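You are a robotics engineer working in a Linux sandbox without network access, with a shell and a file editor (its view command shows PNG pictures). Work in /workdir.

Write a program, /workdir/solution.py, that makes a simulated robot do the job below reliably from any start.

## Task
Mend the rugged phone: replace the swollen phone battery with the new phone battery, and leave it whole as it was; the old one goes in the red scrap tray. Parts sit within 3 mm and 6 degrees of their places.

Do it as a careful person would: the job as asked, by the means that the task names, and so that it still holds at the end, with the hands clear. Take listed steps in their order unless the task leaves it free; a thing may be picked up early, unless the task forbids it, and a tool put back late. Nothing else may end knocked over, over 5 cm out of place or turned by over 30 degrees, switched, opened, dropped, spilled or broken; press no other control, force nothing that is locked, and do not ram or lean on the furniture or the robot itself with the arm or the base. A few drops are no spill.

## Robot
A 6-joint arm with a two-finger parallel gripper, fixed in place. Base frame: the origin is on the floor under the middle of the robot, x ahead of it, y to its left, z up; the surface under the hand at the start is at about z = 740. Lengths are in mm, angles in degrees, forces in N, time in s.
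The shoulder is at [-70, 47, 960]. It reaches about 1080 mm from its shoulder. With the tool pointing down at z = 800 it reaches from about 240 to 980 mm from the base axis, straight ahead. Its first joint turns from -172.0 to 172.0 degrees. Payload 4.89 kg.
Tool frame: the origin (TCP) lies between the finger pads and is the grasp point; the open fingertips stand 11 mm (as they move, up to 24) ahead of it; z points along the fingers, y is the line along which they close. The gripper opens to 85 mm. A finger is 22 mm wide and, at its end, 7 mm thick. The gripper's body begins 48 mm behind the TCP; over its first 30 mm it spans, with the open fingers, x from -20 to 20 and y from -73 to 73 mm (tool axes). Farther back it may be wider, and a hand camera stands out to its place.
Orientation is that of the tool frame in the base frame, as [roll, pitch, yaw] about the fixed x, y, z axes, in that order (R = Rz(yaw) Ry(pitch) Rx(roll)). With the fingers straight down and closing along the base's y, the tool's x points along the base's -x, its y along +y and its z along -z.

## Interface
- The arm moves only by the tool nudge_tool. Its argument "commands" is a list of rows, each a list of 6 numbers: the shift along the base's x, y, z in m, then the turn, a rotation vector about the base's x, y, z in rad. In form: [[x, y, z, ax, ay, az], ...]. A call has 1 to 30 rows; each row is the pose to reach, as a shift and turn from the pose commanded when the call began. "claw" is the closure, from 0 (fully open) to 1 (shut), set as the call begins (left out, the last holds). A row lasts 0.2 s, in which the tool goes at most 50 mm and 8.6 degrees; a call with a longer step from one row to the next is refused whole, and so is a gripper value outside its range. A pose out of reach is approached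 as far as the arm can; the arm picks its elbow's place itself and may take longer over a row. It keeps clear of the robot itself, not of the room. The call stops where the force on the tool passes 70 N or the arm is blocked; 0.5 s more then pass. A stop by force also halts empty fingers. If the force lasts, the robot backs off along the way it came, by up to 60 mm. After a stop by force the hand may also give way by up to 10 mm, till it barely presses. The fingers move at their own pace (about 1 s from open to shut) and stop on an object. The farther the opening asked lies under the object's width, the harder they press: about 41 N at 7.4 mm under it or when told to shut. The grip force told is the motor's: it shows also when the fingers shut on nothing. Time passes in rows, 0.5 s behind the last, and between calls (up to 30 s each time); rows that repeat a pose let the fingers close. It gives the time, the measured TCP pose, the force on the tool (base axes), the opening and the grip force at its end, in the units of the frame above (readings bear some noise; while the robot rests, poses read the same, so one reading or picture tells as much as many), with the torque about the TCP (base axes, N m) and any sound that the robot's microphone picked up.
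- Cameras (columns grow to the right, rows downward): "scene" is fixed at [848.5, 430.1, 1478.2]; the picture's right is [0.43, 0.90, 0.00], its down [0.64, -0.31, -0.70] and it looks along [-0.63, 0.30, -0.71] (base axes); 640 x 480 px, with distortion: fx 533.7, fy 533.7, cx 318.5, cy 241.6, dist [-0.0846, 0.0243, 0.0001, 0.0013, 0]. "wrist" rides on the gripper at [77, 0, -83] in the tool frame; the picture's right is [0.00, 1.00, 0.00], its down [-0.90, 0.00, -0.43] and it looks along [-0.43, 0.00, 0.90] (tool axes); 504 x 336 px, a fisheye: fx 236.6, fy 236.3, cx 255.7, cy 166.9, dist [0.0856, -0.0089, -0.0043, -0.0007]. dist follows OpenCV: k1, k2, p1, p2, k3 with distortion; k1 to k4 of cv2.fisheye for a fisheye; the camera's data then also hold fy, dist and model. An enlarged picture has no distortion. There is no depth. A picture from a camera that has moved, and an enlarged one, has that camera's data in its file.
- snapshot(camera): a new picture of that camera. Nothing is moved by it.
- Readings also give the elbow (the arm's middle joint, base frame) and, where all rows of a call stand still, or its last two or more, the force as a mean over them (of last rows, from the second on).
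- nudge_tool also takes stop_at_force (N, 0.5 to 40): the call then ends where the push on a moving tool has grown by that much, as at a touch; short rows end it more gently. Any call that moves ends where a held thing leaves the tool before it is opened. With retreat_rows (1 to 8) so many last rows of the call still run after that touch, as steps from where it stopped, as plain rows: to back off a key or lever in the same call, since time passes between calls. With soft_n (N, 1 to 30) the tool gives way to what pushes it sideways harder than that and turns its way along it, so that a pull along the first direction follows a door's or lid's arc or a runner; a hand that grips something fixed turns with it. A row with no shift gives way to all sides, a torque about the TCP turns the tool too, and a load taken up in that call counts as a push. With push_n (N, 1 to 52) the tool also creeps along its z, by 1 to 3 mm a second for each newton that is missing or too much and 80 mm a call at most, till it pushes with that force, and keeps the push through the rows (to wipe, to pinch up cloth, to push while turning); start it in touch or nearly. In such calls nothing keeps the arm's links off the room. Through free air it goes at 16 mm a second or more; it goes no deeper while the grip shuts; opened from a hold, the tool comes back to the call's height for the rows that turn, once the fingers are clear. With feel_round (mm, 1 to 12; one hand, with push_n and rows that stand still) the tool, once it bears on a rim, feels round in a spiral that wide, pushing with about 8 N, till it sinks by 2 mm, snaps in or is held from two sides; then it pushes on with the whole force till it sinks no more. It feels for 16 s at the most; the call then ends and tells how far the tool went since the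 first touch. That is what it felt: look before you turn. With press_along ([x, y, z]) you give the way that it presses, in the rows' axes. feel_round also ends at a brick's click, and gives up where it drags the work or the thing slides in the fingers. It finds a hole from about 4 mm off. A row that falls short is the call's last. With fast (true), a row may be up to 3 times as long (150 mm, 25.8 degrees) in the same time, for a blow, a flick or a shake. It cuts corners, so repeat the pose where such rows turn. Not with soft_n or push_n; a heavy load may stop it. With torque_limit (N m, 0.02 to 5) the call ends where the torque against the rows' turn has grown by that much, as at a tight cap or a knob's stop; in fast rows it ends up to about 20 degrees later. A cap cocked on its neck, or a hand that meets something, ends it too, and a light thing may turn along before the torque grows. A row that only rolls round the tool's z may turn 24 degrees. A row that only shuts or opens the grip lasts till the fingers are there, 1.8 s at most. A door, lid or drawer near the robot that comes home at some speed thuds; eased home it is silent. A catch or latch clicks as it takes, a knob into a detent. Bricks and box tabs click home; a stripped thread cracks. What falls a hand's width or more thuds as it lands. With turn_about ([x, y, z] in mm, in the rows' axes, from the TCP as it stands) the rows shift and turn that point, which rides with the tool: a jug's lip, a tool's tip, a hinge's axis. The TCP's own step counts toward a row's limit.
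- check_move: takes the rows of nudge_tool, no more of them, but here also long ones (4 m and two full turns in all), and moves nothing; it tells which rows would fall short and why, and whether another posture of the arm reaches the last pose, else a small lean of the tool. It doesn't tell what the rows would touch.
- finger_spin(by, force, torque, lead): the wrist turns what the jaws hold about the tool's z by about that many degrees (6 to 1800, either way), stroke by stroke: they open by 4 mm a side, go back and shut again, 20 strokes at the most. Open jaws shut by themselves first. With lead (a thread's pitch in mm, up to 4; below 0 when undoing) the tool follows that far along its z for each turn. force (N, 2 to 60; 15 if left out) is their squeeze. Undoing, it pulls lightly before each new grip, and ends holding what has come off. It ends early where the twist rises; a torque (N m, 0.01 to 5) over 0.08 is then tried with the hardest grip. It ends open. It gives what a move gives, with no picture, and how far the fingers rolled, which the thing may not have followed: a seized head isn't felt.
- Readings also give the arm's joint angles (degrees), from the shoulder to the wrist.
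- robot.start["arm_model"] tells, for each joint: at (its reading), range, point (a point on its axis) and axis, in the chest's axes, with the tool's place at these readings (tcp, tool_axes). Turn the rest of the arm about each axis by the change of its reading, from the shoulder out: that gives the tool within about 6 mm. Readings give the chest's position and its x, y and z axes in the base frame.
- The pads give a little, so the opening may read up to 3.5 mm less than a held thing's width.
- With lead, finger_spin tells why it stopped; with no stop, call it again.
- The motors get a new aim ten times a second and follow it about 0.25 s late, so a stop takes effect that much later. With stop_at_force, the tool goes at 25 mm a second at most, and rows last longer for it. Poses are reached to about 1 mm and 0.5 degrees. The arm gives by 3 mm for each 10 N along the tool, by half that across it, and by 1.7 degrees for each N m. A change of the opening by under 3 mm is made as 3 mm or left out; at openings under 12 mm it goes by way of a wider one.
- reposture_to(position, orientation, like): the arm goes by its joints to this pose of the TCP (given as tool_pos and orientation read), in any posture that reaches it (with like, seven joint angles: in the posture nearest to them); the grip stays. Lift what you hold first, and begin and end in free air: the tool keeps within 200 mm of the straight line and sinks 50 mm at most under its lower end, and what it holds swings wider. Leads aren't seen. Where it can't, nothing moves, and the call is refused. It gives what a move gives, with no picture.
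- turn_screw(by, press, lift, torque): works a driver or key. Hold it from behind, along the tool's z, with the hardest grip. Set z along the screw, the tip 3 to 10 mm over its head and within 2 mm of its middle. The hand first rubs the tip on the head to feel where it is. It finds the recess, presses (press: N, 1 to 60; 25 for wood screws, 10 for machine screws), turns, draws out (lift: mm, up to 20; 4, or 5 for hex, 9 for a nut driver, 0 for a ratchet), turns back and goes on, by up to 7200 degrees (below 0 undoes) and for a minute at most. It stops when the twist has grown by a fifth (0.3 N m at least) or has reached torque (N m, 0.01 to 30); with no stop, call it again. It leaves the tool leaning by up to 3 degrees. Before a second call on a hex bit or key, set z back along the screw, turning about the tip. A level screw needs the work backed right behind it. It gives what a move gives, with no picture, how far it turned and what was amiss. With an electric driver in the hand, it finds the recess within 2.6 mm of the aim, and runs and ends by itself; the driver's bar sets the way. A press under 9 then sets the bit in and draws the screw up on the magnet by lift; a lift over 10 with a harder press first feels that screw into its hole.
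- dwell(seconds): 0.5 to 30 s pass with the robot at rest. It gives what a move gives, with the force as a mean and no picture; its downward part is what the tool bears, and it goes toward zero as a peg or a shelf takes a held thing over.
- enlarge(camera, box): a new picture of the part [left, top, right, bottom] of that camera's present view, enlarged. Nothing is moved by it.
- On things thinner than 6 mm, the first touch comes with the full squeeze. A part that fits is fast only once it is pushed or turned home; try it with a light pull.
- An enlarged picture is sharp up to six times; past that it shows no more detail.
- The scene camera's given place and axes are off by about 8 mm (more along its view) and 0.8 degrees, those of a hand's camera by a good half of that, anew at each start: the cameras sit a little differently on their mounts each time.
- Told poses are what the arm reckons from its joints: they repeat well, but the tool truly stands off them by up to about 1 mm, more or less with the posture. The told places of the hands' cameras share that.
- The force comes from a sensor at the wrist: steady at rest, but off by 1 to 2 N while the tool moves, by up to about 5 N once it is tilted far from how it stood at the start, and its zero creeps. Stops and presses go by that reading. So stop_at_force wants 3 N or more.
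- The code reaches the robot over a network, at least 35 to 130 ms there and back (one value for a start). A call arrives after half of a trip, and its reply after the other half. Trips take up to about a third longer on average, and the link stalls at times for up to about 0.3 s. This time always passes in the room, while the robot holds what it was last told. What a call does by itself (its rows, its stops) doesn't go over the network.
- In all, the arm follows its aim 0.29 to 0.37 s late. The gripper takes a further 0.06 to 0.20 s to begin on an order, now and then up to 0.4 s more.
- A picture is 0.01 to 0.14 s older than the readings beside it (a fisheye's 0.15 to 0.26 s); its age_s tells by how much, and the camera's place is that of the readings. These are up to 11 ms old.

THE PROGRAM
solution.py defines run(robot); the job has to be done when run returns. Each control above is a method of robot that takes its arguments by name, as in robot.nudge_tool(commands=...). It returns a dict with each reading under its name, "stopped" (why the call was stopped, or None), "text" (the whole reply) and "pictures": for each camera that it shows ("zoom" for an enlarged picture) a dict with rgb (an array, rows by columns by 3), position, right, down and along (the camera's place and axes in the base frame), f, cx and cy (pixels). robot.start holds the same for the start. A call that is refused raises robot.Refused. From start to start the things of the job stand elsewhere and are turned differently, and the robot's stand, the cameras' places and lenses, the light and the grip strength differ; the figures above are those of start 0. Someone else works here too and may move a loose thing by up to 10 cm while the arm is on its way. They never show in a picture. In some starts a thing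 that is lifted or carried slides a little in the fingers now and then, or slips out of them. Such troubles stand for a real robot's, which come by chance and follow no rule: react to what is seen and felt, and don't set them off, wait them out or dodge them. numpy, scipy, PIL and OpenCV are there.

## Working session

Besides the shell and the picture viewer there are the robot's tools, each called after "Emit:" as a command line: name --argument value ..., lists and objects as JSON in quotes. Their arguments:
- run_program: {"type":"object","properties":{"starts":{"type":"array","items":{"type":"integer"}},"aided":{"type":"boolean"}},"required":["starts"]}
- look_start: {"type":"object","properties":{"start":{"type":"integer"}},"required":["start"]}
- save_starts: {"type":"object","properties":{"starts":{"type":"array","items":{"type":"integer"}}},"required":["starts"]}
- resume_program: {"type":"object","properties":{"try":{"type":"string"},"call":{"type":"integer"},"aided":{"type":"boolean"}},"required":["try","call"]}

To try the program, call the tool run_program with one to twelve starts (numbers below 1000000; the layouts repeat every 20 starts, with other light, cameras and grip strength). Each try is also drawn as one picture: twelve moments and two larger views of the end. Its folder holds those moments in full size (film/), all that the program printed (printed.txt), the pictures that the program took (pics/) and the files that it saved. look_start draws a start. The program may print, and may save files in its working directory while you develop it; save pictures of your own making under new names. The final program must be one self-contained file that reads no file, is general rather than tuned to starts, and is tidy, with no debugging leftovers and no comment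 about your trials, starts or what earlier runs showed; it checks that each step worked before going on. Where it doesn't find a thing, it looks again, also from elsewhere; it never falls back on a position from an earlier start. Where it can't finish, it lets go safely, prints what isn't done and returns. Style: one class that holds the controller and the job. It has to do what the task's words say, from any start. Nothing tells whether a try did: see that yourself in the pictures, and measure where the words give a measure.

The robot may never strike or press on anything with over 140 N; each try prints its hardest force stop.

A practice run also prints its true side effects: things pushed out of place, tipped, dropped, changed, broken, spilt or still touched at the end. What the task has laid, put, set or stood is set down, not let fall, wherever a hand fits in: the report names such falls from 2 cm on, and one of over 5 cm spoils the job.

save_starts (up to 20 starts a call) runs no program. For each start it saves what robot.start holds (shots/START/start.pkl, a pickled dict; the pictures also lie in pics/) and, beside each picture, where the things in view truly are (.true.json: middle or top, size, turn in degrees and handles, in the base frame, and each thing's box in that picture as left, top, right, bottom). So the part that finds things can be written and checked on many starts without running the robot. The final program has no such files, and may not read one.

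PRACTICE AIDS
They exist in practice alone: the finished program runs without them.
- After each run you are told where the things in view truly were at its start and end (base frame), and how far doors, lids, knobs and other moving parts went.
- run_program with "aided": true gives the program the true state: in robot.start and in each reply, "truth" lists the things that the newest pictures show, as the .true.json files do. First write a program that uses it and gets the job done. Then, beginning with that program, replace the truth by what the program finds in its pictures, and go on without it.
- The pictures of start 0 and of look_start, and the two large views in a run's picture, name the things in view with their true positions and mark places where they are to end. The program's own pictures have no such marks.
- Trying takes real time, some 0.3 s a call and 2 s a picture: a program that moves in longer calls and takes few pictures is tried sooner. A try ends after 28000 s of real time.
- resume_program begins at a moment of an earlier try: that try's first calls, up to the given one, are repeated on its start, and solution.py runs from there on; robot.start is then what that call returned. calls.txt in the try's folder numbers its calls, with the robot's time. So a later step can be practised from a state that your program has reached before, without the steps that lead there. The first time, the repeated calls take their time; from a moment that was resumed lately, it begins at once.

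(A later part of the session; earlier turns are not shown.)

```bash
cd /workdir; cat src/job.py
```

```text
class PhoneRepair:
    """Drives the arm and swaps the phone's battery."""

    def __init__(self, robot):
        self.robot = robot
        self.reading = robot.start
        self.aim = self.tool()
        self.mount = np.eye(4)      # correction of the hand camera's told pose
        self.table = TABLE_GUESS
        self.phone = None           # middle of the phone's inside, x away from its camera end
        self.bench = None           # on the table under the phone, with the robot towards -y
        self.places = {}            # where each thing was last seen
        self.seats = {}             # where the phone's parts sat, by their x in the phone
        self.holding = None
        self.in_hand = None         # the held part's pose in the tool frame
        self.held_width = 0.0
        self.spots = []             # free places on the table for the part at hand
        self.sounds = ""
        self.rest_force = 0.0
        self.lens = between(self.tool(), camera_pose(robot.start["pictures"]["wrist"]))

    # ----- The arm -----

    def tool(self):
        matrix = pose(self.reading["tool_pos"])
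        matrix[:3, :3] = Rotation.from_euler("xyz", self.reading["orientation"], degrees=True).as_matrix()
        return matrix

    def wrist_angle(self, target):
        """The last joint's angle at an upright pose, taken nearest to the middle of its range."""
        tool = self.tool()
        swing = np.degrees(np.arctan2(target[1, 3], target[0, 3]) - np.arctan2(tool[1, 3], tool[0, 3]))
        return wrap(self.reading["joint angles"][-1] + swing - yaw_of(target) + yaw_of(tool))

    def nudge(self, poses, **options):
        """Runs one call through these poses and tells whether it was stopped."""
        rows = [[*((p[:3, 3] - self.aim[:3, 3]) / 1000), *np.radians(turn_of(p @ np.linalg.inv(self.aim)))]
                for p in poses]
        self.reading = self.robot.nudge_tool(commands=[[float(v) for v in row] for row in rows], **options)
        stopped = self.reading["stopped"] is not None or np.linalg.norm((self.tool() - poses[-1])[:3, 3]) > 20
        self.aim = self.tool() if stopped else poses[-1]
        self.sounds += " ".join(line for line in self.reading["text"].splitlines() if line.startswith("heard"))
        if self.holding and self.reading["opening"] < self.held_width - 4:
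            part, self.holding = self.holding, None
            self.places[part.name] = self.tool() @ self.in_hand
            raise Setback(f"the {part.name} slipped out of the fingers")
        return stopped

    def glide(self, target, step=40.0, rest=2, **options):
        """Moves in a straight line, turning the way that the wrist allows; tells whether it was stopped."""
        start = self.aim
        spin = wrap(yaw_of(target) - yaw_of(start))
        if abs(spin) > 20:
            spin += 360 * round((self.reading["joint angles"][-1] - self.wrist_angle(target) - spin) / 360)
        lean = turn_of(between(level(yaw=spin) @ start, target))
        shift = target[:3, 3] - start[:3, 3]
        count = int(max(np.linalg.norm(shift) / step, (abs(spin) + np.linalg.norm(lean)) / 8)) + 1
        poses = []
        for share in np.arange(1, count + 1) / count:
            poses.append(level(yaw=share * spin) @ start @ pose(turn=share * lean))
            poses[-1][:3, 3] = start[:3, 3] + share * shift
        for first in range(0, count, 20):
            if self.nudge(poses[first:first + 20] + poses[-1:] * (rest if first + 20 >= count else 0), **options):
                return True
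        return False

    def move(self, target, **options):
        if self.glide(target, **options):
            raise Setback(f"a move was stopped: {self.reading['stopped']}")

    def feel(self, target, step=1.5, force=3.0):
        """Creeps towards the target and tells whether something was touched."""
        return self.glide(target, step=step, rest=1, stop_at_force=force)

    def settle(self, target, tolerance=0.35):
        """Goes to a pose and trims off the sideways error that the joints' friction leaves."""
        self.move(target, step=10)
        for _ in range(3):
            error = (target[:3, 3] - self.tool()[:3, 3]) * [1, 1, 0]
            if np.linalg.norm(error) < tolerance:
                break
            self.move(pose(0.7 * error) @ self.aim)

    def rise(self, z, step=25.0):
        if z > self.aim[2, 3] + 1:
            self.move(level(z=z - self.aim[2, 3]) @ self.aim, step=step, rest=0)

    def travel(self, target, **options):
        """Goes up, across and down, so that the hand and its load pass over everything on the table."""
        height = self.table + CARRY_HEIGHT + (self.in_hand[2, 3] if self.holding else 39)
        step = 15 if self.holding else 40
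        self.rise(height, step)
        if target[2, 3] < height - 1:
            self.move(level(z=height - target[2, 3]) @ target, step=step, rest=0, **options)
        self.move(target, step=step, **options)

    def fingers(self, opening, rows=4):
        self.nudge([self.aim] * rows, claw=closure(opening))

    # ----- The cameras -----

    def look(self, point, radius, camera="wrist"):
        """An enlarged picture of what lies within `radius` of a point."""
        lens, on_hand = self.robot.start["pictures"][camera], camera == "wrist"
        ray = apply(np.linalg.inv(self.tool() @ self.lens @ self.mount if on_hand else camera_pose(lens)), point)
        angle = np.arctan2(np.hypot(*ray[:2]), ray[2])
        off_axis = angle * (1 + lens["dist"][0] * angle ** 2) if on_hand else np.tan(angle)
        centre = np.array([lens["cx"], lens["cy"]]) + lens["f"] * off_axis * ray[:2] / max(np.hypot(*ray[:2]), 1e-6)
        size = np.array(lens["rgb"].shape[1::-1])
        half = np.minimum(max(lens["f"] * np.arctan(radius / np.linalg.norm(ray)), 36), size / 2)
        centre = np.clip(centre, half, size - half)
        corners = [int(round(v)) for v in (*(centre - half), *(centre + half))]
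        picture = self.robot.enlarge(camera=camera, box=corners)["pictures"]["zoom"]
        told = camera_pose(picture)
        if on_hand:
            told[:3, 3] = self.tool()[:3, 3] - told[:3, :3] @ np.linalg.inv(self.lens)[:3, 3]
        return SimpleNamespace(rgb=np.asarray(picture["rgb"], np.float32), f=picture["f"], told=told,
                               centre=np.array([picture["cx"], picture["cy"]]), opening=self.reading["opening"],
                               camera=told @ self.mount if on_hand else told, tool=self.tool() if on_hand else None)

    def look_at(self, thing, place, margin=8.0, camera="wrist"):
        return self.look(apply(place, middle(thing)), extent(thing) + margin, camera)

    def hover(self, place, height, ahead=0.0, **options):
        """Brings the hand, fingers down, `height` over the table above a place; when high, not close to the chest."""
        target = level(*place[:2, 3], self.table + height, yaw_of(place)) @ level(x=ahead) @ FINGERS_DOWN
        if height > 140:
            target[:2, 3] *= max(1.0, 445 / np.linalg.norm(target[:2, 3]))
        self.travel(target, **options)

    def recognise(self, thing, centre, half, heights, camera="wrist"):
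        """Searches around a point for a thing that lies about level, and confirms it in a closer picture."""
        view = self.look(np.r_[centre[:2], self.table], half + extent(thing), camera)
        for height in heights:
            for guess in rough_fits(view, thing, level(*centre[:2], self.table + height), half)[:2]:
                found = identify(self.look_at(thing, guess.place, 15, camera), thing, guess.place, ROUGHLY)
                if found.score > SURE:
                    return found.place
        return None

    def leads(self, thing):
        """Yields places where a thing may be: its last one, what shows around that, and all over the bench."""
        spots = [self.bench @ level(x, y, 0, yaw) for yaw in (0, 90) for x in (0, -190, 190) for y in (20, -170)]
        last = self.places.get(thing.name)
        if last is None:
            last = self.recognise(thing, self.bench[:3, 3], 450, [0], "scene")
        else:
            yield last
        if last is not None:
            x, y, _ = between(self.bench, last)[:3, 3]
            spots = [self.bench @ level(x, min(y, 90), 0, yaw) for yaw in (0, 90)] + spots
        for spot in spots:
            self.hover(spot, 230, ahead=20, claw=0.0)
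            place = self.recognise(thing, spot[:3, 3], 170, (0, PHONE_FLOOR + 4, 13))
            if place is not None:
                yield place

    def support(self, thing, point):
        """The height on which a thing rests if it lies flat at a point."""
        if gap_to(COVER, self.phone, point) < 0:
            return self.phone[2, 3]
        in_tray = thing is not TRAY and TRAY.name in self.places and gap_to(TRAY, self.places[TRAY.name], point) < 0
        return self.table + TRAY_FLOOR * in_tray

    def measure(self, thing, guess):
        """The pose of a thing near `guess`, or None. It is taken to lie flat unless the picture says otherwise."""
        view = self.look_at(thing, guess, 14)
        flat = identify(view, thing, level(*guess[:2, 3], self.support(thing, guess[:3, 3]), yaw_of(guess)), LYING, 5)
        loose = max((identify(view, thing, start, ANYHOW, reach) for start, reach in ((flat.place, 1.5), (guess, 4))),
                    key=lambda found: found.score)
        offset = between(flat.place, loose.place)
        if flat.score > SURE and (flat.score > loose.score - 0.15 or (abs(offset[2, 3]) < 1.5 and tilt_of(offset) < 3)):
            self.places[thing.name] = level(*flat.place[:3, 3], yaw_of(flat.place))
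        elif loose.score > SURE:
            self.places[thing.name] = loose.place
        else:
            return None
        return self.places[thing.name]

    # ----- Getting to know the phone -----

    def find_phone(self):
        """Finds the closed phone with the scene camera, else with the hand's, staying above the leaflet."""
        scene = camera_pose(self.robot.start["pictures"]["scene"])
        centre = scene[:3, 3] + scene[:3, 2] * (self.table - scene[2, 3]) / scene[2, 2]
        self.rise(self.table + 320)
        bearing = np.degrees(np.arctan2(centre[1], centre[0]))
        for offset in (0, -28, 28, -56, 56):
            hint = self.recognise(COVER, centre, 550, [PHONE_FLOOR], "scene")
            spots = [] if hint is None else [(self.upright(hint), 70)]
            for spot, half in spots + [(level(yaw=bearing + offset) @ level(x=580), 250)]:
                self.hover(spot, 320)
                place = self.recognise(COVER, spot[:3, 3], half, [PHONE_FLOOR])
                if place is not None:
                    return place
        raise Setback("the phone wasn't found")

    def upright(self, place, limit=90):
        """The level frame at a place, turned round if the wrist would else be twisted past `limit`."""
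        frame = level(*place[:3, 3], yaw_of(place))
        return frame if abs(self.wrist_angle(frame @ FINGERS_DOWN)) <= limit else frame @ level(yaw=180)

    def calibrate(self, cover):
        """Views the phone from several sides and feels its height; that gives its pose and the camera's mounting."""
        facing = 0 if np.linalg.inv(cover)[1, 3] < 0 else 180
        cover = level(*cover[:3, 3], yaw_of(cover))
        sightings = []
        for yaw, height, ahead in ((0, 200, -100), (0, 200, 50), (90, 130, 10), (180, 130, 10), (180, 200, 30), (0, 110, 10)):
            self.hover(cover @ level(yaw=facing + yaw), height, ahead, claw=0.0)
            view = self.look_at(COVER, cover, 28)
            for guess in rough_fits(view, COVER, cover, 45)[:1]:
                found = fit(view, COVER.edges, guess.place, ANYHOW, 3)
                if found.score > SURE:
                    sightings.append((view, found.hits))
        if len(sightings) < 5:
            raise Setback("the phone wasn't seen well enough")
        _, cover = adjust(sightings, cover, 100)
        self.hover(cover @ level(yaw=facing), cover[2, 3] - self.table + COVER.height + 50, claw=closure(14))
        if not self.feel(level(z=-55) @ self.aim, step=2.5):
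            raise Setback("the phone's cover wasn't felt")
        cover[2, 3] = self.tool()[2, 3] - fingertip(self.reading["opening"]) - COVER.height
        self.mount, self.phone = adjust(sightings, cover, 0.001)
        self.bench = self.phone @ level(z=-PHONE_FLOOR, yaw=facing)
        self.table = self.bench[2, 3]
        self.places[JIG.name] = self.bench
        for part in (COVER, SHIELD, PLUG, OLD_BATTERY):
            self.places[part.name] = self.seat(part)

    def seat(self, part):
        return self.seats.get(part.seat, self.phone @ level(x=part.seat))

    def note_seat(self, part, place):
        """Keeps where a part was first seen in the phone, for that is where it has to go back."""
        if self.is_seated(part, place):
            self.seats.setdefault(part.seat, level(*place[:2, 3], self.phone[2, 3], yaw_of(self.phone)))

    def is_seated(self, part, place):
        offset = between(self.seat(part), place)
        return np.linalg.norm(offset[:3, 3]) < 1.6 and np.linalg.norm(turn_of(offset)) < 2.5

    # ----- Handling parts -----

    def observe(self, thing):
        """Brings the hand over a thing and returns its pose, searching for it if it has moved."""
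        for place in self.leads(thing):
            height = place[2, 3] - self.table + thing.height + 30 + 0.6 * extent(thing)
            self.hover(self.upright(place, self.twist_limit(thing)), max(height, 75), ahead=10, claw=0.0)
            place = self.measure(thing, place)
            if place is not None:
                return place
        raise Setback(f"the {thing.name} wasn't found")

    @staticmethod
    def twist_limit(thing):
        return 140 if thing.snaps else 90

    def grasp_for(self, part, place):
        """The tool pose and width at which to take a part: by its sides, or by its ends if the sides are hemmed in."""
        x, tip, width = part.grip
        x0, x1, _ = part.outline
        options = []
        for frame, span in ((place @ level(x, 0, tip), width), (place @ level((x0 + x1) / 2, 0, tip, 90), x1 - x0)):
            pads = apply(frame, [(u, side * (span / 2 + v), 0) for u in (-11, 0, 11) for v in (0, 11) for side in (-1, 1)])
            room = min([gap_to(other, self.places[other.name], pads).min() for other in LOOSE + [JIG, TRAY]
                        if other is not part and other.name in self.places and
                        self.places[other.name][2, 3] < place[2, 3] + 2 < self.places[other.name][2, 3] + other.height],
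                       default=10)
            if abs(self.wrist_angle(frame @ FINGERS_DOWN)) > self.twist_limit(part):
                frame = frame @ level(yaw=180)
            options.append((room, frame @ level(z=fingertip(span)) @ FINGERS_DOWN, span))
        by_sides = part is COVER or place[2, 3] > self.table + 2 or options[0][0] > min(3, options[1][0])
        return options[0 if by_sides else 1][1:] + (by_sides,)

    def pick(self, part, place):
        """Takes a part and lifts it; tells whether it sits in the fingers as it must for fitting."""
        self.note_seat(part, place)
        grasp, width, by_sides = self.grasp_for(part, place)
        above = grasp @ level(z=part.grip[1] - part.height - 6)
        self.travel(above, claw=closure(width + 9))
        self.settle(above, 0.6)
        self.feel(self.aim @ level(z=between(above, grasp)[2, 3]), step=3, force=4)
        short = between(self.tool(), grasp)[2, 3]
        if short > 2.5:
            raise Setback(f"the fingers found no room beside the {part.name}")
        self.fingers(0, rows=5)
        if abs(self.reading["opening"] - width) > 3.5:
            self.fingers(width + 9)
            raise Setback(f"the fingers didn't close on the {part.name}")
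        seen = between(self.tool(), place)
        self.in_hand = level(y=-seen[1, 3]) @ seen
        self.holding, self.held_width = part, width
        self.check_grip(part)
        self.move(self.aim @ level(z=-10), step=2, rest=0)
        return by_sides and short < 1.5

    def release(self):
        part, self.holding = self.holding, None
        self.places[part.name] = self.tool() @ self.in_hand
        self.fingers(self.held_width + 8)
        self.move(level(z=part.height + 5) @ self.aim, step=6, rest=0)

    def tool_for(self, place):
        return place @ np.linalg.inv(self.in_hand)

    def set_down(self, place):
        """Lowers the held part till it stands at a place, and lets go; tells whether the place was free."""
        self.travel(self.tool_for(level(z=CARRY_HEIGHT + self.table - place[2, 3]) @ place))
        touched = self.feel(self.tool_for(level(z=10) @ place), step=5, force=4) or self.feel(self.tool_for(level(z=-8) @ place))
        if touched and (self.tool() @ self.in_hand)[2, 3] > place[2, 3] + 7.5:
            return False
        self.release()
        return True

    def free_spots(self, part):
        """Bare places for a part in front of the phone, the nearest first."""
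        x0, x1, half = part.outline
        need, cell, span = np.array([(x1 - x0) / 2 + 22, half + 30]), 2.0, (260, 160)
        spots = []
        for x in (0, -170, 170):
            frame = self.bench @ level(x, -170)
            self.hover(frame, 260, ahead=20, claw=0.0)
            free = bare_table(self.look(frame[:3, 3], 330), frame, span, cell)
            grid = np.dstack(np.meshgrid(*(np.arange(-s, s + 1, cell) for s in span), 0)).astype(float)
            points = apply(frame, grid)
            for other in LOOSE + [JIG, TRAY]:
                if other.name in self.places:
                    free &= gap_to(other, self.places[other.name], points) > 0
            free = cv2.erode(free.astype(np.uint8), np.ones(2 * (need[::-1] / cell).astype(int) + 1), borderValue=0) > 0
            for point in sorted(points[free], key=lambda p: np.linalg.norm(p - self.bench[:3, 3])):
                if all(np.linalg.norm(point - spot) > 60 for spot in spots):
                    spots.append(point)
            if len(spots) >= 2:
                break
        if not spots:
            raise Setback(f"there is no room to put the {part.name} down")
        return [level(*spot, yaw_of(self.phone)) @ level(x=-(x0 + x1) / 2) for spot in spots[:4]]

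    def park(self, spots):
        if not any(self.set_down(spot) for spot in spots):
            raise Setback("no place on the table was free")

    def check_grip(self, part):
        """Measures where the held part sits in the fingers; tells whether it has kept its height and lean."""
        expected = self.tool() @ self.in_hand
        view = self.look_at(part, expected, 6)
        found = fit(view, part.edges, expected, HELD, 3)
        loose = fit(view, part.edges, found.place, SLID, 4)
        if found.score < max(SURE, loose.score - 0.2):
            if loose.score > SURE:
                self.in_hand = between(self.tool(), loose.place)
            return False
        self.in_hand = between(self.tool(), found.place)
        return True

    def height_over_seat(self, part):
        return between(self.seat(part), self.tool() @ self.in_hand)[2, 3]

    def press(self, force):
        """Pushes down till the force is reached or a catch snaps."""
        for _ in range(6):
            missing = force - self.reading["wrist_force"][2] + self.rest_force
            if missing < 2 or "snap" in self.sounds:
                break
            self.glide(level(z=-min(missing / 2.6, 4)) @ self.aim, step=1.5)

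    def relax(self):
        self.move(level(z=self.tool()[2, 3] - 0.7 - self.aim[2, 3]) @ self.aim, step=5, rest=1)

    def insert(self, part):
        """Lowers the held part into its seat and presses it home; tells whether it went in."""
        seat = self.seat(part)
        self.travel(self.tool_for(level(z=10) @ seat))
        for dx, dy in ((0, 0), (0, 0), (1, 0), (-1, 0), (0, 1), (0, -1)):
            if not self.check_grip(part):
                return False
            self.settle(self.tool_for(seat @ level(dx, dy, 6)))
            self.sounds, self.rest_force = "", self.reading["wrist_force"][2]
            self.feel(level(z=-9) @ self.aim, step=1)
            self.press(8)
            if self.height_over_seat(part) < (2.3 if part.snaps else 1.6):
                if part.snaps:
                    self.press(40)
                if not part.snaps or "snap" in self.sounds:
                    self.relax()
                    self.release()
                    return True
            self.move(self.tool_for(level(z=10) @ seat), step=4)
        return False

    # ----- The job -----

    def take_out(self, part):
        """Takes a part off the phone and stands it on the table."""
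        place = self.observe(part)
        if place[2, 3] > self.table + 2.5:
            self.pick(part, place)
            self.park(self.spots)
            place = self.observe(part)
        if place[2, 3] > self.table + 2.5:
            raise Setback(f"the {part.name} doesn't lie on the table")

    def is_scrapped(self):
        place = self.observe(OLD_BATTERY)
        corners = apply(place, [(x, y, 0) for x in OLD_BATTERY.outline[:2] for y in (-23, 23)])
        return place[2, 3] < self.table + 15 and gap_to(TRAY, self.observe(TRAY), corners).max() < 0

    def scrap(self, part):
        """Lays the swollen battery in the tray."""
        if between(self.bench, self.places[part.name])[2, 3] < 15 and self.is_scrapped():
            return
        tray = self.upright(self.observe(TRAY))
        self.pick(part, self.observe(part))
        held = wrap(yaw_of(self.tool() @ self.in_hand) - yaw_of(tray))
        if not self.set_down(level(*tray[:2, 3], self.table + TRAY_FLOOR, yaw_of(tray) + 180 * (abs(held) > 90))):
            raise Setback("something is in the way over the tray")
        if not self.is_scrapped():
            raise Setback("the swollen battery isn't in the tray")

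    def put_in(self, part):
        """Fits a part into the phone."""
        if not self.pick(part, self.observe(part)) or not self.insert(part):
            raise Setback(f"the {part.name} has to be taken anew")
        if not self.is_seated(part, self.observe(part)):
            raise Setback(f"the {part.name} isn't in its seat")

    def let_go(self):
        """Stands whatever is held on the table and draws the hand back."""
        if self.holding:
            self.park(self.spots)
        self.rise(self.table + 140)

    def persist(self, step, part):
        for _ in range(6):
            try:
                self.let_go()
                self.spots = self.free_spots(part)
                return step(part)
            except Setback as setback:
                print(f"Trying again: {setback}.")
        raise Setback(f"gave up on the {part.name}")

    def run(self):
        steps = [("take off the back cover", self.take_out, COVER),
                 ("take off the connector shield", self.take_out, SHIELD),
                 ("unplug the battery connector", self.take_out, PLUG),
                 ("put the swollen battery in the scrap tray", self.scrap, OLD_BATTERY),
                 ("put in the new battery", self.put_in, NEW_BATTERY),
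                 ("plug in the battery connector", self.put_in, PLUG),
                 ("fit the connector shield", self.put_in, SHIELD),
                 ("fit the back cover", self.put_in, COVER),
                 ("see that the swollen battery is still in the tray", self.scrap, OLD_BATTERY)]
        try:
            self.calibrate(self.find_phone())
            while steps:
                self.persist(*steps[0][1:])
                print(f"Done: {steps.pop(0)[0]}.")
        except (Setback, self.robot.Refused) as trouble:
            print(f"Stopped: {trouble}. Not done: {'; '.join(step[0] for step in steps)}.")
        try:
            self.let_go()
        except (Setback, self.robot.Refused) as trouble:
            print(f"The hand isn't clear: {trouble}.")


def closure(opening):
    return float(np.clip(1 - opening / 85, 0, 1))


LOOSE = [COVER, SHIELD, PLUG, OLD_BATTERY, NEW_BATTERY]


def run(robot):
    PhoneRepair(robot).run()
```

```bash
cd /workdir; cat vt.py; echo ------; cat dv.py; echo ------; cat t9.py; echo ------; cat src/debug.py; echo ------; cat src/drops.py; echo -----; cat rep.py; echo ----; cat show.py; ls runs; nproc
```

```text
import json, glob, sys, time, pickle, os
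R_=lambda n: open('/workdir/src/%s.py'%n).read(); exec(R_('vision').replace('#SHAPES',R_('shapes'))+R_('vision2')+(R_('job') if os.environ.get('JOB') else ''))
cv2.setNumThreads(1)
np.set_printoptions(suppress=True,precision=2,linewidth=200)
def p6(T): return np.r_[T[:3,3],Rotation.from_matrix(T[:3,:3]).as_euler('xyz',degrees=True)]
def draw(v,r,W=400,crop=None):
    im=v.rgb[:,:,::-1].astype(np.uint8); o=np.zeros(2); k=W/im.shape[1]
    if crop is not None:
        c=project(v,crop[0]); h=crop[1]/pixel_size(v,crop[0]); o=c-h; k=W/(2*h)
    im=cv2.warpAffine(im,np.array([[k,0,-o[0]*k],[0,k,-o[1]*k]]),(W,W),flags=cv2.INTER_CUBIC)
    for s in (r.sightings if r is not None else []):
        if s.view is not v: continue
        for u,w,e in zip(project(v,apply(r.place,s.points)),s.weight,misses([s],r.place)):
            cv2.circle(im,tuple(np.round((u-o)*k*16).astype(int)),18,(0,255,0) if w>.5 and abs(e)<max(.22,1.25*s.size) else (255,0,255),-1,cv2.LINE_AA,4)
    return im
def sheet(ims,n,out='/workdir/v/m.png'):
    H=max(i.shape[0] for i in ims); ims=[np.pad(i,((0,H-i.shape[0]),(0,0),(0,0))) for i in ims]
    while len(ims)%n: ims.append(ims[0]*0)
    cv2.imwrite(out,np.vstack([np.hstack(ims[i:i+n]) for i in range(0,len(ims),n)]))
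def loadlog(d):
    d=d if os.path.isdir(d) else "/workdir/runs/%03d_start%s"%(int(d.split(":")[0]),d.split(":")[1])
    V,L=pickle.load(open(d+'/log.pkl','rb'))
    return {n:SimpleNamespace(**{**v,'rgb':cv2.imdecode(v['rgb'],1).astype(np.float32),'n':n}) for n,v in V.items()},L
NAMED={t.name:t for t in THINGS}
------
from vt import *
import glob
def drops(run,name=None):
    for d in sorted(glob.glob('runs/%03d_start*'%run),key=lambda d:int(d.split('start')[-1])):
        V,L=loadlog(d)
        for e in pickle.load(open(d+'/drops.pkl','rb')):
            if name is None or name in e['name']: yield d.split('start')[-1],e,[V[n] for n in e['views']]
if __name__=='__main__':
    ims=[]
    for s,e,vs in drops(int(sys.argv[1]),sys.argv[2]):
        for v in vs[:2]:
            im=draw(v,None,300); cv2.putText(im,s+('F' if e['forced'] else ''),(5,20),0,.7,(0,255,255),2); ims.append(im)
    print(vs[0].rgb.shape); sheet(ims,6)
------
from dv import *
from multiprocessing import Pool
def one(a):
    s,e,vs=a; th=NAMED[e['name']]; t=time.time()
    F=fallen_fits(vs,th,np.r_[e['drop'][:2,3],e['table']+15],65); t=time.time()-t
    if not F: return s+' none',[draw(v,None,300) for v in vs[:2]]
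    r=F[0]; o=next((f for f in F if np.linalg.norm(turn_of(between(r.place,f.place)))>15 or np.linalg.norm(between(r.place,f.place)[:3,3])>6),None)
    txt='%3s %.1fs score %.2f n %d low %.1f %s | next %s'%(s,t,r.score,r.count,apply(r.place,th.corners)[:,2].min()-e['table'],p6(between(e['phone'],r.place)),'%.2f n %d %s'%(o.score,o.count,p6(between(r.place,o.place)).round()) if o else '')
    ims=[draw(v,r,300,(apply(r.place,th.middle),th.extent+10)) for v in vs[:2]]
    for im in ims: cv2.putText(im,s,(5,20),0,.7,(0,255,255),2)
    return txt,ims
with Pool(2) as p: R=p.map(one,list(drops(int(sys.argv[1]),sys.argv[2])))
for t,_ in R: print(t)
sheet([i for _,ims in R for i in ims],6)
------


# ===== development logging =====
import pickle, time, traceback
_LOG = []
_F = open('log.txt', 'w'); _print = print
def print(*a):
    _print(*a, file=_F, flush=True)
    if not str(a[0]).startswith((' ', 'Done')): _print(*a)
def _p6(T): return np.round(np.r_[T[:3,3],Rotation.from_matrix(T[:3,:3]).as_euler('xyz',degrees=True)],2).tolist()
_S = {}
def _name(edges):
    for t in LOOSE+[TRAY]:
        if t.edges is edges: return t.name
    return 'board'
_fit = fit
def fit(view, edges, guess, spread, reach=3.0):
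    r = _fit(view, edges, guess, spread, reach)
    j = _S['job']; rel = between(j.phone, r.place) if j.phone is not None else r.place
    print('      fit', _name(edges), 'pic', view.n, spread[2], 'score %.2f' % r.score, _p6(rel))
    _LOG.append(dict(n=view.n, name=_name(edges), guess=guess, spread=spread, reach=reach, place=r.place, score=r.score, phone=j.phone, table=j.table, holding=j.holding.name if j.holding else None, camera=view.camera.copy(), mount=j.mount))
    return r
_lm = lettering_match
def lettering_match(*a):
    r = _lm(*a); print('      lettering %.2f' % r); return r
_VIEWS = {}
_look = PhoneRepair.look
def look(self, *a, **k):
    v = _look(self, *a, **k); v.n = len(_VIEWS); _S['calls'] += 1
    _VIEWS[v.n] = {**vars(v), 'rgb': cv2.imencode('.png', v.rgb.astype(np.uint8))[1]}
    return v
PhoneRepair.look = look
_nudge = PhoneRepair.nudge
def nudge(self, poses, **o):
    try: return _nudge(self, poses, **o)
    finally:
        r = self.reading; _S['calls'] += 1
        rel = between(self.phone, self.tool() @ FINGERS_DOWN) if self.phone is not None else self.tool() @ FINGERS_DOWN
        print('    #%d t%.0f' % (_S['calls'], r['t']), _p6(rel), 'err', np.round(self.tool()[:3,3]-self.aim[:3,3],1).tolist(), 'F', r['wrist_force'], 'op', r['opening'], r['grip_force'], 'j6', r['joint angles'][-1], (r['stopped'] or '')[:90], ' '.join(l for l in r['text'].splitlines() if l.startswith('heard')))
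PhoneRepair.nudge = nudge
def _trace(name):
    f = getattr(PhoneRepair, name)
    def g(self, *a, **k):
        print('  >', name, *[x.name for x in a if hasattr(x, 'name')])
        r = f(self, *a, **k)
        if name == 'calibrate': print('  CALIB mount', _p6(self.mount), 'phone', _p6(self.phone))
        if name == 'height_over_seat': print('  HEIGHT %.2f' % r, _p6(between(self.seat(a[0]), self.tool() @ self.in_hand)))
        if name == 'check_grip': print('  GRIP', a[0].name, r, _p6(FINGERS_DOWN @ self.in_hand))
        if name == 'measure': print('  MEASURE', a[0].name, None if r is None else _p6(between(self.phone, r)))
        if name == 'free_spots': print('  SPOTS', [_p6(between(self.phone, s))[:2] for s in r])
        return r
    setattr(PhoneRepair, name, g)
for _n in ('measure','calibrate','recognise','observe','pick','set_down','insert','check_grip','height_over_seat','free_spots','release'): _trace(_n)
def run(robot):
    j = _S['job'] = PhoneRepair(robot); _S['calls'] = 0
    #HOOK
    try: j.run()
    except Exception: print('CRASH', traceback.format_exc())
    pickle.dump((_VIEWS, _LOG), open('log.pkl', 'wb'))
------
def hook(j):
    def run():
        rng=np.random.default_rng(int(abs(j.robot.start['pictures']['scene']['position'][0])*1000))
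        j.calibrate(j.find_phone())
        j.persist(j.take_out,COVER); tray=j.observe(TRAY); j.observe(NEW_BATTERY)
        out=[]; U=rng.uniform
        for part,at in ((SHIELD,(U(-75,-45),U(-80,-25))),(PLUG,(U(5,60),U(-60,-33))),(OLD_BATTERY,(U(75,175),U(-10,15))),(NEW_BATTERY,(U(-60,40),U(28,65))),(COVER,(U(-175,-120),U(-10,50)))):
            try:
                j.pick(part,j.observe(part)); forced=part is not COVER and rng.random()<.3
                T=j.phone@level(*at,CARRY_HEIGHT-22,U(-25,25)+(90*rng.integers(2) if part is NEW_BATTERY else 0))
                if forced:
                    T=j.phone@level(*{SHIELD.name:(-150,-90),PLUG.name:(140,-90),OLD_BATTERY.name:(225,-110),NEW_BATTERY.name:(-230,-20)}[part.name],CARRY_HEIGHT-22+10)
                    j.travel(j.tool_for(T)); j.move(j.tool_for(T@pose(turn=(0,U(50,68),0)))) if part is not PLUG or rng.random()<.6 else j.move(j.tool_for(level(z=15)@T@pose(turn=(U(40,55),0,0))))
                else: j.travel(j.tool_for(T))
                j.holding=None; j.fingers(j.held_width+10); j.rise(j.table+140)
                C=level(*T[:2,3],j.table+10,yaw_of(j.bench)); ns=[]
                for dx,dy in ((0,0),(0,-110),(-110,0)):
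                    j.hover(C@level(dx,dy),135,ahead=77,claw=0.0); ns.append(j.look(C[:3,3],55+extent(part)).n)
                out.append(dict(name=part.name,drop=T,views=ns,forced=forced,phone=j.phone,table=j.table,tray=tray)); j.places.pop(part.name)
            except Setback as e:
                print('setback',e); j.holding=None; j.fingers(85); j.rise(j.table+140)
        pickle.dump(out,open('drops.pkl','wb'))
        j.hover(j.bench,230); j.glide(level(*(j.aim[:2,3]/np.linalg.norm(j.aim[:2,3])*300),j.aim[2,3],yaw_of(j.bench))@FINGERS_DOWN); print('TEXT',repr(j.reading['stopped']),j.reading['text'][:400])
    j.run=run
-----
import sys,glob,re
for d in sorted(glob.glob('/workdir/runs/%03d_start*'%int(sys.argv[1])),key=lambda d:int(d.split('start')[-1])):
    L=open(d+'/log.txt').read().splitlines(); print('==',d.split('/')[-1], 'done',sum(l.startswith('Done') for l in L),'searches',sum('> recognise' in l for l in L))
    last=None
    for l in L:
        if l.startswith(('Trying','Stopped','CRASH','The hand')) or 'left the tool' in l or 'thud' in l or ('GRIP' in l and 'False' in l) or ('MEASURE' in l and ('None' in l or '0.0, 0.0,' not in l)): print('   ',l.strip()[:170])
        if 'GRIP' in l:
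            v=eval(l[l.index('['):]); n=l.split('GRIP')[1].split('[')[0].rsplit(' ',2)[0]
            if last and last[0]==n and max(abs(a-b) for a,b in zip(v,last[1]))>.8: print('    SLID',n,last[1],v)
            last=(n,v)
        if '> pick' in l: last=None
    H=[l.split()[1:] for l in L if 'HEIGHT' in l]
    print('    H',' | '.join('%s (%.1f,%.1f)'%(h[0],float(h[1][1:-1]),float(h[2][:-1])) for h in H))
----
from vt import *
V,L=loadlog(sys.argv[1]); ims=[]
for n in map(int,sys.argv[2:]):
    es=[e for e in L if e['n']==n]; r=None
    if es:
        e=max(es,key=lambda e:e['score']); V[n].camera=e['camera']; r=fit(V[n],THINGS[e['name']].edges,e['guess'],e['spread'],e['reach']); print(n,e['name'],r.score,p6(between(e['phone'],r.place)) if e['phone'] is not None else p6(r.place))
    im=draw(V[n],r,500); cv2.putText(im,str(n),(5,20),0,.7,(0,255,255),2); ims.append(im)
sheet(ims,min(3,len(ims)))
002_start0
003_start12
004_start12
005_start12
006_start12
007_start12
008_start12
009_start12
010_start12
011_start12
011_start2
011_start6
011_start7
012_start0
012_start1
012_start10
012_start11
012_start13
012_start14
012_start16
012_start3
012_start4
012_start5
012_start8
012_start9
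013_start12
014_start15
014_start17
014_start18
014_start19
014_start20
014_start21
014_start22
014_start23
014_start26
014_start28
014_start34
014_start36
015_start0
015_start1
015_start10
015_start11
015_start13
015_start3
015_start4
015_start5
015_start6
015_start7
015_start8
015_start9
016_start12
017_start12
2
```

```bash
cd /workdir; cat src_v2/shapes.py src_v2/vision2.py; ls runs/*014* | head -30
```

```text
def battery_edges(stripe, label_height):
    return np.vstack([box(-33, 33, 8, 20, label_height, stripe, 2.5),
                      box(-33, 33, -20, 8.5, label_height, LIGHT, 1.8, sides="E"),
                      box(-36, -33.1, -10.9, 10.9, 9.1, WARM, 0.7, sides="SEN")])


def describe(name, edges, outline, height, seat=0.0, grip=None, snaps=False, lettering=None, stripe=None):
    """A thing whose origin is on its underside. `outline` is its x0, x1 and half width; `seat` its x in
    the phone; `grip` the x at which it is taken, the fingertips' height and the width between the pads."""
    return SimpleNamespace(name=name, edges=edges, outline=outline, height=height, seat=seat, grip=grip,
                           snaps=snaps, lettering=lettering, stripe=stripe)


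BATT = [[(-7.1, -1.7), (-7.1, 1.7), (-5.2, 1.7), (-4.7, 0.9), (-5.3, 0), (-7.1, 0)],
        [(-5.3, 0), (-4.5, -0.9), (-5.1, -1.7), (-7.1, -1.7)],
        [(-3.2, -1.8), (-1.6, 1.8), (0, -1.8)], [(-2.6, -0.7), (-0.6, -0.7)],
        [(0.5, 1.7), (7.4, 1.7)], [(2, 1.7), (2, -1.8)], [(5.9, 1.7), (5.9, -1.8)]]

COVER = describe("back cover",
                 np.vstack([box(-74.6, 74.6, -32.6, 32.6, 12.55, WARM, 5, radius=3.4, corner=4),
                            box(-72, -52.1, -2.9, 32.9, 16, -WARM, 2.5),
                            ring(0, 0, 15.95, 25.6, -WARM, 36, radius=1.4)]),
                 (-78, 78, 36), 27, seat=0, grip=(0, 17, 35), snaps=True)
SHIELD = describe("connector shield", box(-12.8, 12.8, -28.3, 28.3, 12, ANY, 1.5),
                  (-13, 13, 28.5), 12, seat=-21, grip=(-2, 5.5, 56.7), snaps=True, lettering=BATT)
PLUG = describe("battery connector",
                np.vstack([box(-4.5, 4.5, -7, 7, 10, -WARM, 0.8), box(6.5, 21, -7, 7, 10, WARM, 0.8, sides="SEN")]),
                (-6, 21, 9), 10, seat=-27.1, grip=(-0.5, 4.7, 18), snaps=True)
OLD_BATTERY = describe("swollen battery", battery_edges(-GREEN, 7.1), (-36, 36, 23), 9, seat=23.2, grip=(0, 2, 46), stripe=-GREEN)
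NEW_BATTERY = describe("new battery", battery_edges(GREEN, 9.1), (-36, 36, 23), 9, seat=23.2, grip=(0, 2, 46), stripe=GREEN)
TRAY = describe("scrap tray", box(-68.5, 68.5, -50.5, 50.5, 20.5, -GREEN, 4, radius=1.5, corner=12), (-70, 70, 52), 22)
JIG = describe("phone jig", None, (-116, 116, 52), 12)

TABLE_GUESS = 740.0
PHONE_FLOOR = 22.0      # of the phone's inside, over the table
TRAY_FLOOR = 4.0
CARRY_HEIGHT = 41.0     # of a carried part's underside, over the table
FINGERS_DOWN = pose(turn=(0, 180, 0))

# How far a fit may stray from its guess: x, y, z and the turns about them.
LYING = (5, 5, 0.15, 0.1, 0.1, 5)
ROUGHLY = (15, 15, 10, 1, 1, 8)
ANYHOW = (10, 10, 10, 10, 10, 10)
HELD = (3, 2, 0.2, 0.2, 0.3, 4)
SLID = (10, 2, 10, 0.3, 10, 4)
SURE = 0.6


class Setback(Exception):
    """A step didn't work."""


def fingertip(opening):
    """How far the fingertips stand ahead of the TCP."""
    return float(np.interp(opening, [20, 28, 36.3, 46.5, 60.9, 70.5, 85.2], [24, 23.6, 23, 21.7, 18.7, 16.1, 11]))


def middle(thing):
    return np.array([(thing.outline[0] + thing.outline[1]) / 2, 0, thing.height])


def extent(thing):
    return float(np.hypot((thing.outline[1] - thing.outline[0]) / 2, thing.outline[2]))


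def gap_to(thing, place, points):
    """How far points are from a thing's outline as seen from above; negative inside it."""
    local = apply(np.linalg.inv(place), points)
    x0, x1, half = thing.outline
    return np.max([x0 - local[..., 0], local[..., 0] - x1, np.abs(local[..., 1]) - half], axis=0)



def lettering_match(view, thing, place):
    """How well the lettering on a thing's top agrees with the picture."""
    cell, half = 0.15, (10.5, 4.5)
    grey = plan(view, place @ level(z=thing.height), half, cell)[0].mean(2)
    ink = np.zeros_like(grey)
    cv2.polylines(ink, [np.int32(np.round((np.array(s) + half) / cell)) for s in thing.lettering], False, -1.0, 4)
    grey, ink = (cv2.GaussianBlur(a, (0, 0), 1.5) - cv2.GaussianBlur(a, (0, 0), 7) for a in (grey, ink))
    return float(cv2.matchTemplate(grey, ink[6:-6, 6:-6], cv2.TM_CCOEFF_NORMED).max())


def identify(view, thing, guess, spread, reach=3.0):
    """Fits a thing near `guess`; lettering tells it from look-alikes and shows which way round it lies."""
    found = fit(view, thing.edges, guess, spread, reach)
    if thing.lettering and found.score > 0:
        ways = [found.place, found.place @ level(yaw=180)]
        matches = [lettering_match(view, thing, way) for way in ways]
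        found.place = ways[int(np.argmax(matches))]
        found.score *= min(1.0, max(matches) / 0.5)
    if thing.stripe is not None:
        colours = sample(view, apply(found.place, [[(x, 14, 8) for x in range(-28, 29, 4)]]), 1)[0]
        found.score *= float(np.clip(np.median(colours @ thing.stripe) / 12, 0, 1))
    return found


def rough_fits(view, thing, frame, half):
    """The likely poses of a thing that lies about level within `half` of a frame, the best first."""
    cell = float(np.clip(extent(thing) / 28, 0.8, 3))
    fits = [fit(view, thing.edges, place, ROUGHLY, 2.5 * cell) for place in candidates(view, thing.edges, frame, half, cell)]
    return sorted((found for found in fits if found.score > 0.4), key=lambda found: -found.score)


def adjust(sightings, guess, height_spread):
    """The correction of the camera's mounting and the level pose of a shape that explain all its sightings."""
    def errors(values):
        for view, _ in sightings:
            view.camera = view.told @ pose(values[:3], values[3:6])
        return np.concatenate([misses(view, hits, guess @ level(*values[6:])) for view, hits in sightings])

    values = np.zeros(10)
    for scale in (20, 5, 1, 0.4):
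        values = robust_fit(errors, np.concatenate([hits.weight for _, hits in sightings]), values,
                            (10, 10, 10, 1, 1, 1, 30, 30, height_spread, 5), scale)
    if np.median(np.abs(errors(values))) > 0.4:
        raise Setback("the views of the phone don't agree")
    return pose(values[:3], values[3:6]), guess @ level(*values[6:])


def bare_table(view, frame, half, cell):
    """Which cells around the frame show nothing but the table top."""
    image, valid = plan(view, frame, half, cell)
    image = np.log(cv2.GaussianBlur(image, (0, 0), 0.8) + 10)
    light = image.mean(2)
    tint = image - light[..., None]
    off_colour = np.linalg.norm(tint - np.median(tint[valid], axis=0), axis=2) > 0.11
    off_light = np.abs(light - np.median(light[valid])) > 0.55
    uneven = cv2.morphologyEx(light, cv2.MORPH_GRADIENT, np.ones((3, 3))) > 0.1
    return valid & ~(off_colour | off_light | uneven)
runs/014_start15:
calls.txt
film
film.png
log.pkl
log.txt
pics
printed.txt
solution.py

runs/014_start17:
calls.txt
film
film.png
log.pkl
log.txt
pics
printed.txt
solution.py

runs/014_start18:
calls.txt
film
film.png
log.pkl
log.txt
pics
printed.txt
solution.py
```

View /workdir/runs/014_start17/film.png

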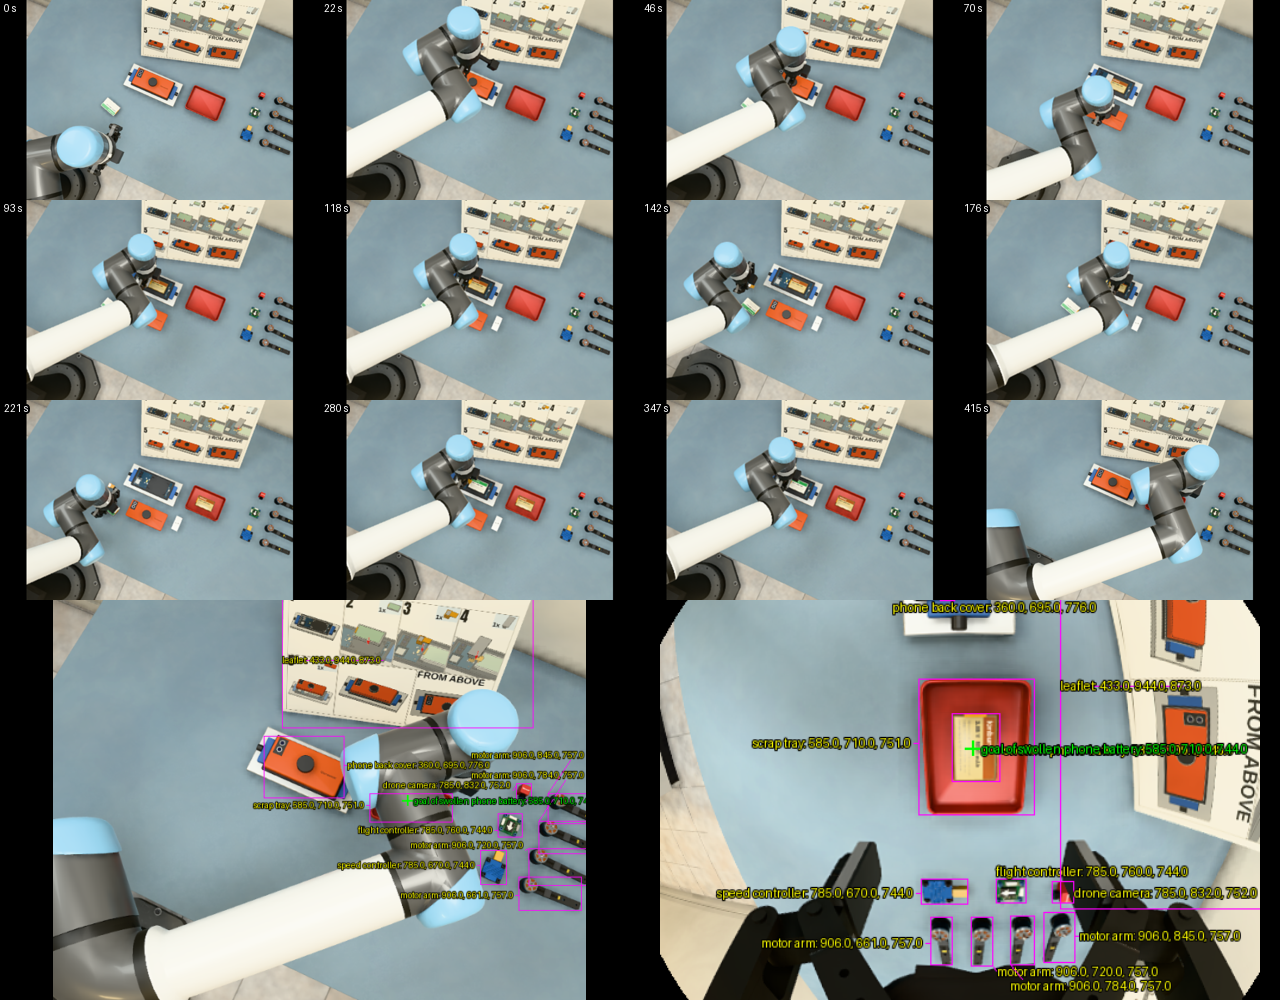

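```bash
cd /workdir; python3 rep.py 14 | cut -c1-220
```

```text
== 014_start15 done 9 searches 6
    SLID  new battery [-0.2, 0.1, -23.82, -0.0, 0.11, 0.11] [-1.4, -0.25, -23.86, -0.0, 0.17, 0.02]
    Trying again: the new battery has to be taken anew.
    H 2.85 (-0.6,0.3) | 5.49 (-0.2,0.2) | 6.03 (1.1,0.3) | 3.02 (-1.3,-0.3) | 5.81 (-0.3,0.6) | 2.79 (-0.7,-0.7) | -0.00 (-0.2,0.5) | 1.18 (-0.1,0.7) | 1.02 (-0.3,-0.1) | 1.31 (-0.3,0.3)
== 014_start17 done 9 searches 6
    H -0.13 (-0.5,-0.2) | 1.08 (0.2,-0.1) | 4.86 (-0.2,0.8) | 1.78 (-0.1,-0.3) | 1.00 (-0.1,0.1)
== 014_start18 done 9 searches 6
    H -0.32 (0.0,0.3) | 1.46 (-0.0,0.4) | 1.24 (0.3,-0.1) | 1.29 (0.1,0.5)
== 014_start19 done 9 searches 6
    GRIP connector shield False [2.49, 0.07, -26.35, -0.2, 0.99, -0.07]
    H -0.46 (0.3,0.5) | 1.17 (0.3,0.1) | 0.41 (0.7,-0.0) | 1.10 (0.0,0.1)
== 014_start20 done 9 searches 7
    #120 t173 [133.3, 8.48, 42.5, 0.1, 0.1, 0.29] err [0.0, 0.0, 0.0] F [-0.1, 0.2, 0.2] op 6.3 1.2 j6 51.4 stopped in row 5: the held thing left the tool; the commanded pose
    Trying again: the swollen battery slipped out of the fingers.
    MEASURE swollen battery None
    MEASURE swollen battery [72.26, 2.92, 3.93, 0.15, -0.42, -2.15]
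    H -0.15 (0.2,0.3) | 1.17 (-0.2,0.1) | 1.28 (0.3,-0.0) | 0.99 (0.2,0.3)
== 014_start21 done 9 searches 8
    Trying again: the battery connector slipped out of the fingers.
    MEASURE battery connector None
    #161 t234 [23.83, 0.24, 43.1, -0.5, 0.2, 179.88] err [0.0, 0.0, 0.0] F [-0.5, -0.7, -0.3] op 5.2 1.3 j6 -129.3 stopped in row 11: the held thing left the tool; the comman
    Trying again: the new battery slipped out of the fingers.
    MEASURE new battery None
    MEASURE new battery [-12.66, 14.27, 2.78, 3.38, 0.04, -11.24]
    H 0.84 (0.7,0.2) | 1.38 (0.2,0.6) | 1.04 (0.1,0.2) | 0.92 (0.2,0.7)
== 014_start22 done 4 searches 7
    Trying again: the new battery has to be taken anew.
    GRIP new battery False [0.98, -0.22, -27.21, 0.27, -0.92, -0.25]
    SLID  new battery [0.57, -0.17, -24.24, 0.3, -0.05, 0.21] [0.98, -0.22, -27.21, 0.27, -0.92, -0.25]
    Trying again: the new battery has to be taken anew.
    #183 t270 [-72.87, -229.89, 9.6, -0.4, 1.0, 0.28] err [0.0, 0.0, 0.0] F [-1.3, 0.3, 3.4] op 34.8 1.6 j6 44.3 stopped in row 5: the held thing left the tool; the commanded
    Trying again: the new battery slipped out of the fingers.
    MEASURE new battery None
    Trying again: a move was stopped: stopped in row 3: the force on the tool passed its limit at 85 N (the readings are from after the stop); the commanded pose is now the m
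    #201 t291 [-70.56, -236.49, 44.1, 0.1, -0.4, -1.02] err [0.0, 0.0, 0.0] F [-0.4, -0.3, 0.9] op 55.1 0.0 j6 45.0 stopped in row 3: the held thing left the tool; the comman
    Trying again: a move was stopped: stopped in row 3: the held thing left the tool; the commanded pose is now the measured one.
    Trying again: a move was stopped: stopped in row 7: the force on the tool passed its limit at 70 N (the readings are from after the stop); the commanded pose is now the m
    Stopped: gave up on the new battery. Not done: put in the new battery; plug in the battery connector; fit the connector shield; fit the back cover; see that the swollen b
    H 
== 014_start23 done 9 searches 10
    MEASURE scrap tray None
    H -0.20 (0.4,-0.1) | 1.15 (0.3,-0.0) | 1.11 (0.1,0.3) | 1.16 (0.3,0.3)
== 014_start26 done 9 searches 6
    H 0.03 (0.1,0.2) | 1.29 (0.3,-0.1) | 1.17 (0.3,0.4) | 1.16 (0.4,0.1)
== 014_start28 done 9 searches 7
    H -0.36 (0.3,0.2) | 0.98 (0.3,0.2) | 1.27 (0.0,0.1) | 0.89 (0.3,0.1)
== 014_start34 done 7 searches 63
    GRIP back cover False [-0.22, 0.37, -45.54, 0.32, -0.12, 0.01]
    SLID  back cover [-0.41, -0.09, -40.45, 0.3, 0.13, 0.1] [-0.22, 0.37, -45.54, 0.32, -0.12, 0.01]
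    Trying again: the back cover has to be taken anew.
    #289 t399 [-49.33, 20.32, 45.8, 0.2, 0.8, 0.5] err [0.0, 0.0, 0.0] F [-0.1, 0.8, 0.2] op 0.0 26.7 j6 60.9 stopped in row 5: the held thing left the tool; the commanded po
    Trying again: the back cover slipped out of the fingers.
    MEASURE back cover None
    Trying again: the back cover wasn't found.
    MEASURE back cover None
    Trying again: the back cover wasn't found.
    MEASURE back cover None
    Trying again: the back cover wasn't found.
    MEASURE back cover None
    Trying again: the back cover wasn't found.
    Stopped: gave up on the back cover. Not done: fit the back cover; see that the swollen battery is still in the tray.
    H 0.00 (-0.2,0.3) | 1.37 (0.2,0.5) | 1.19 (-0.1,-0.2)
== 014_start36 done 9 searches 6
    H -0.21 (-0.0,0.2) | 1.37 (-0.1,0.1) | 1.47 (0.4,-0.2) | 1.05 (0.2,0.5)
```

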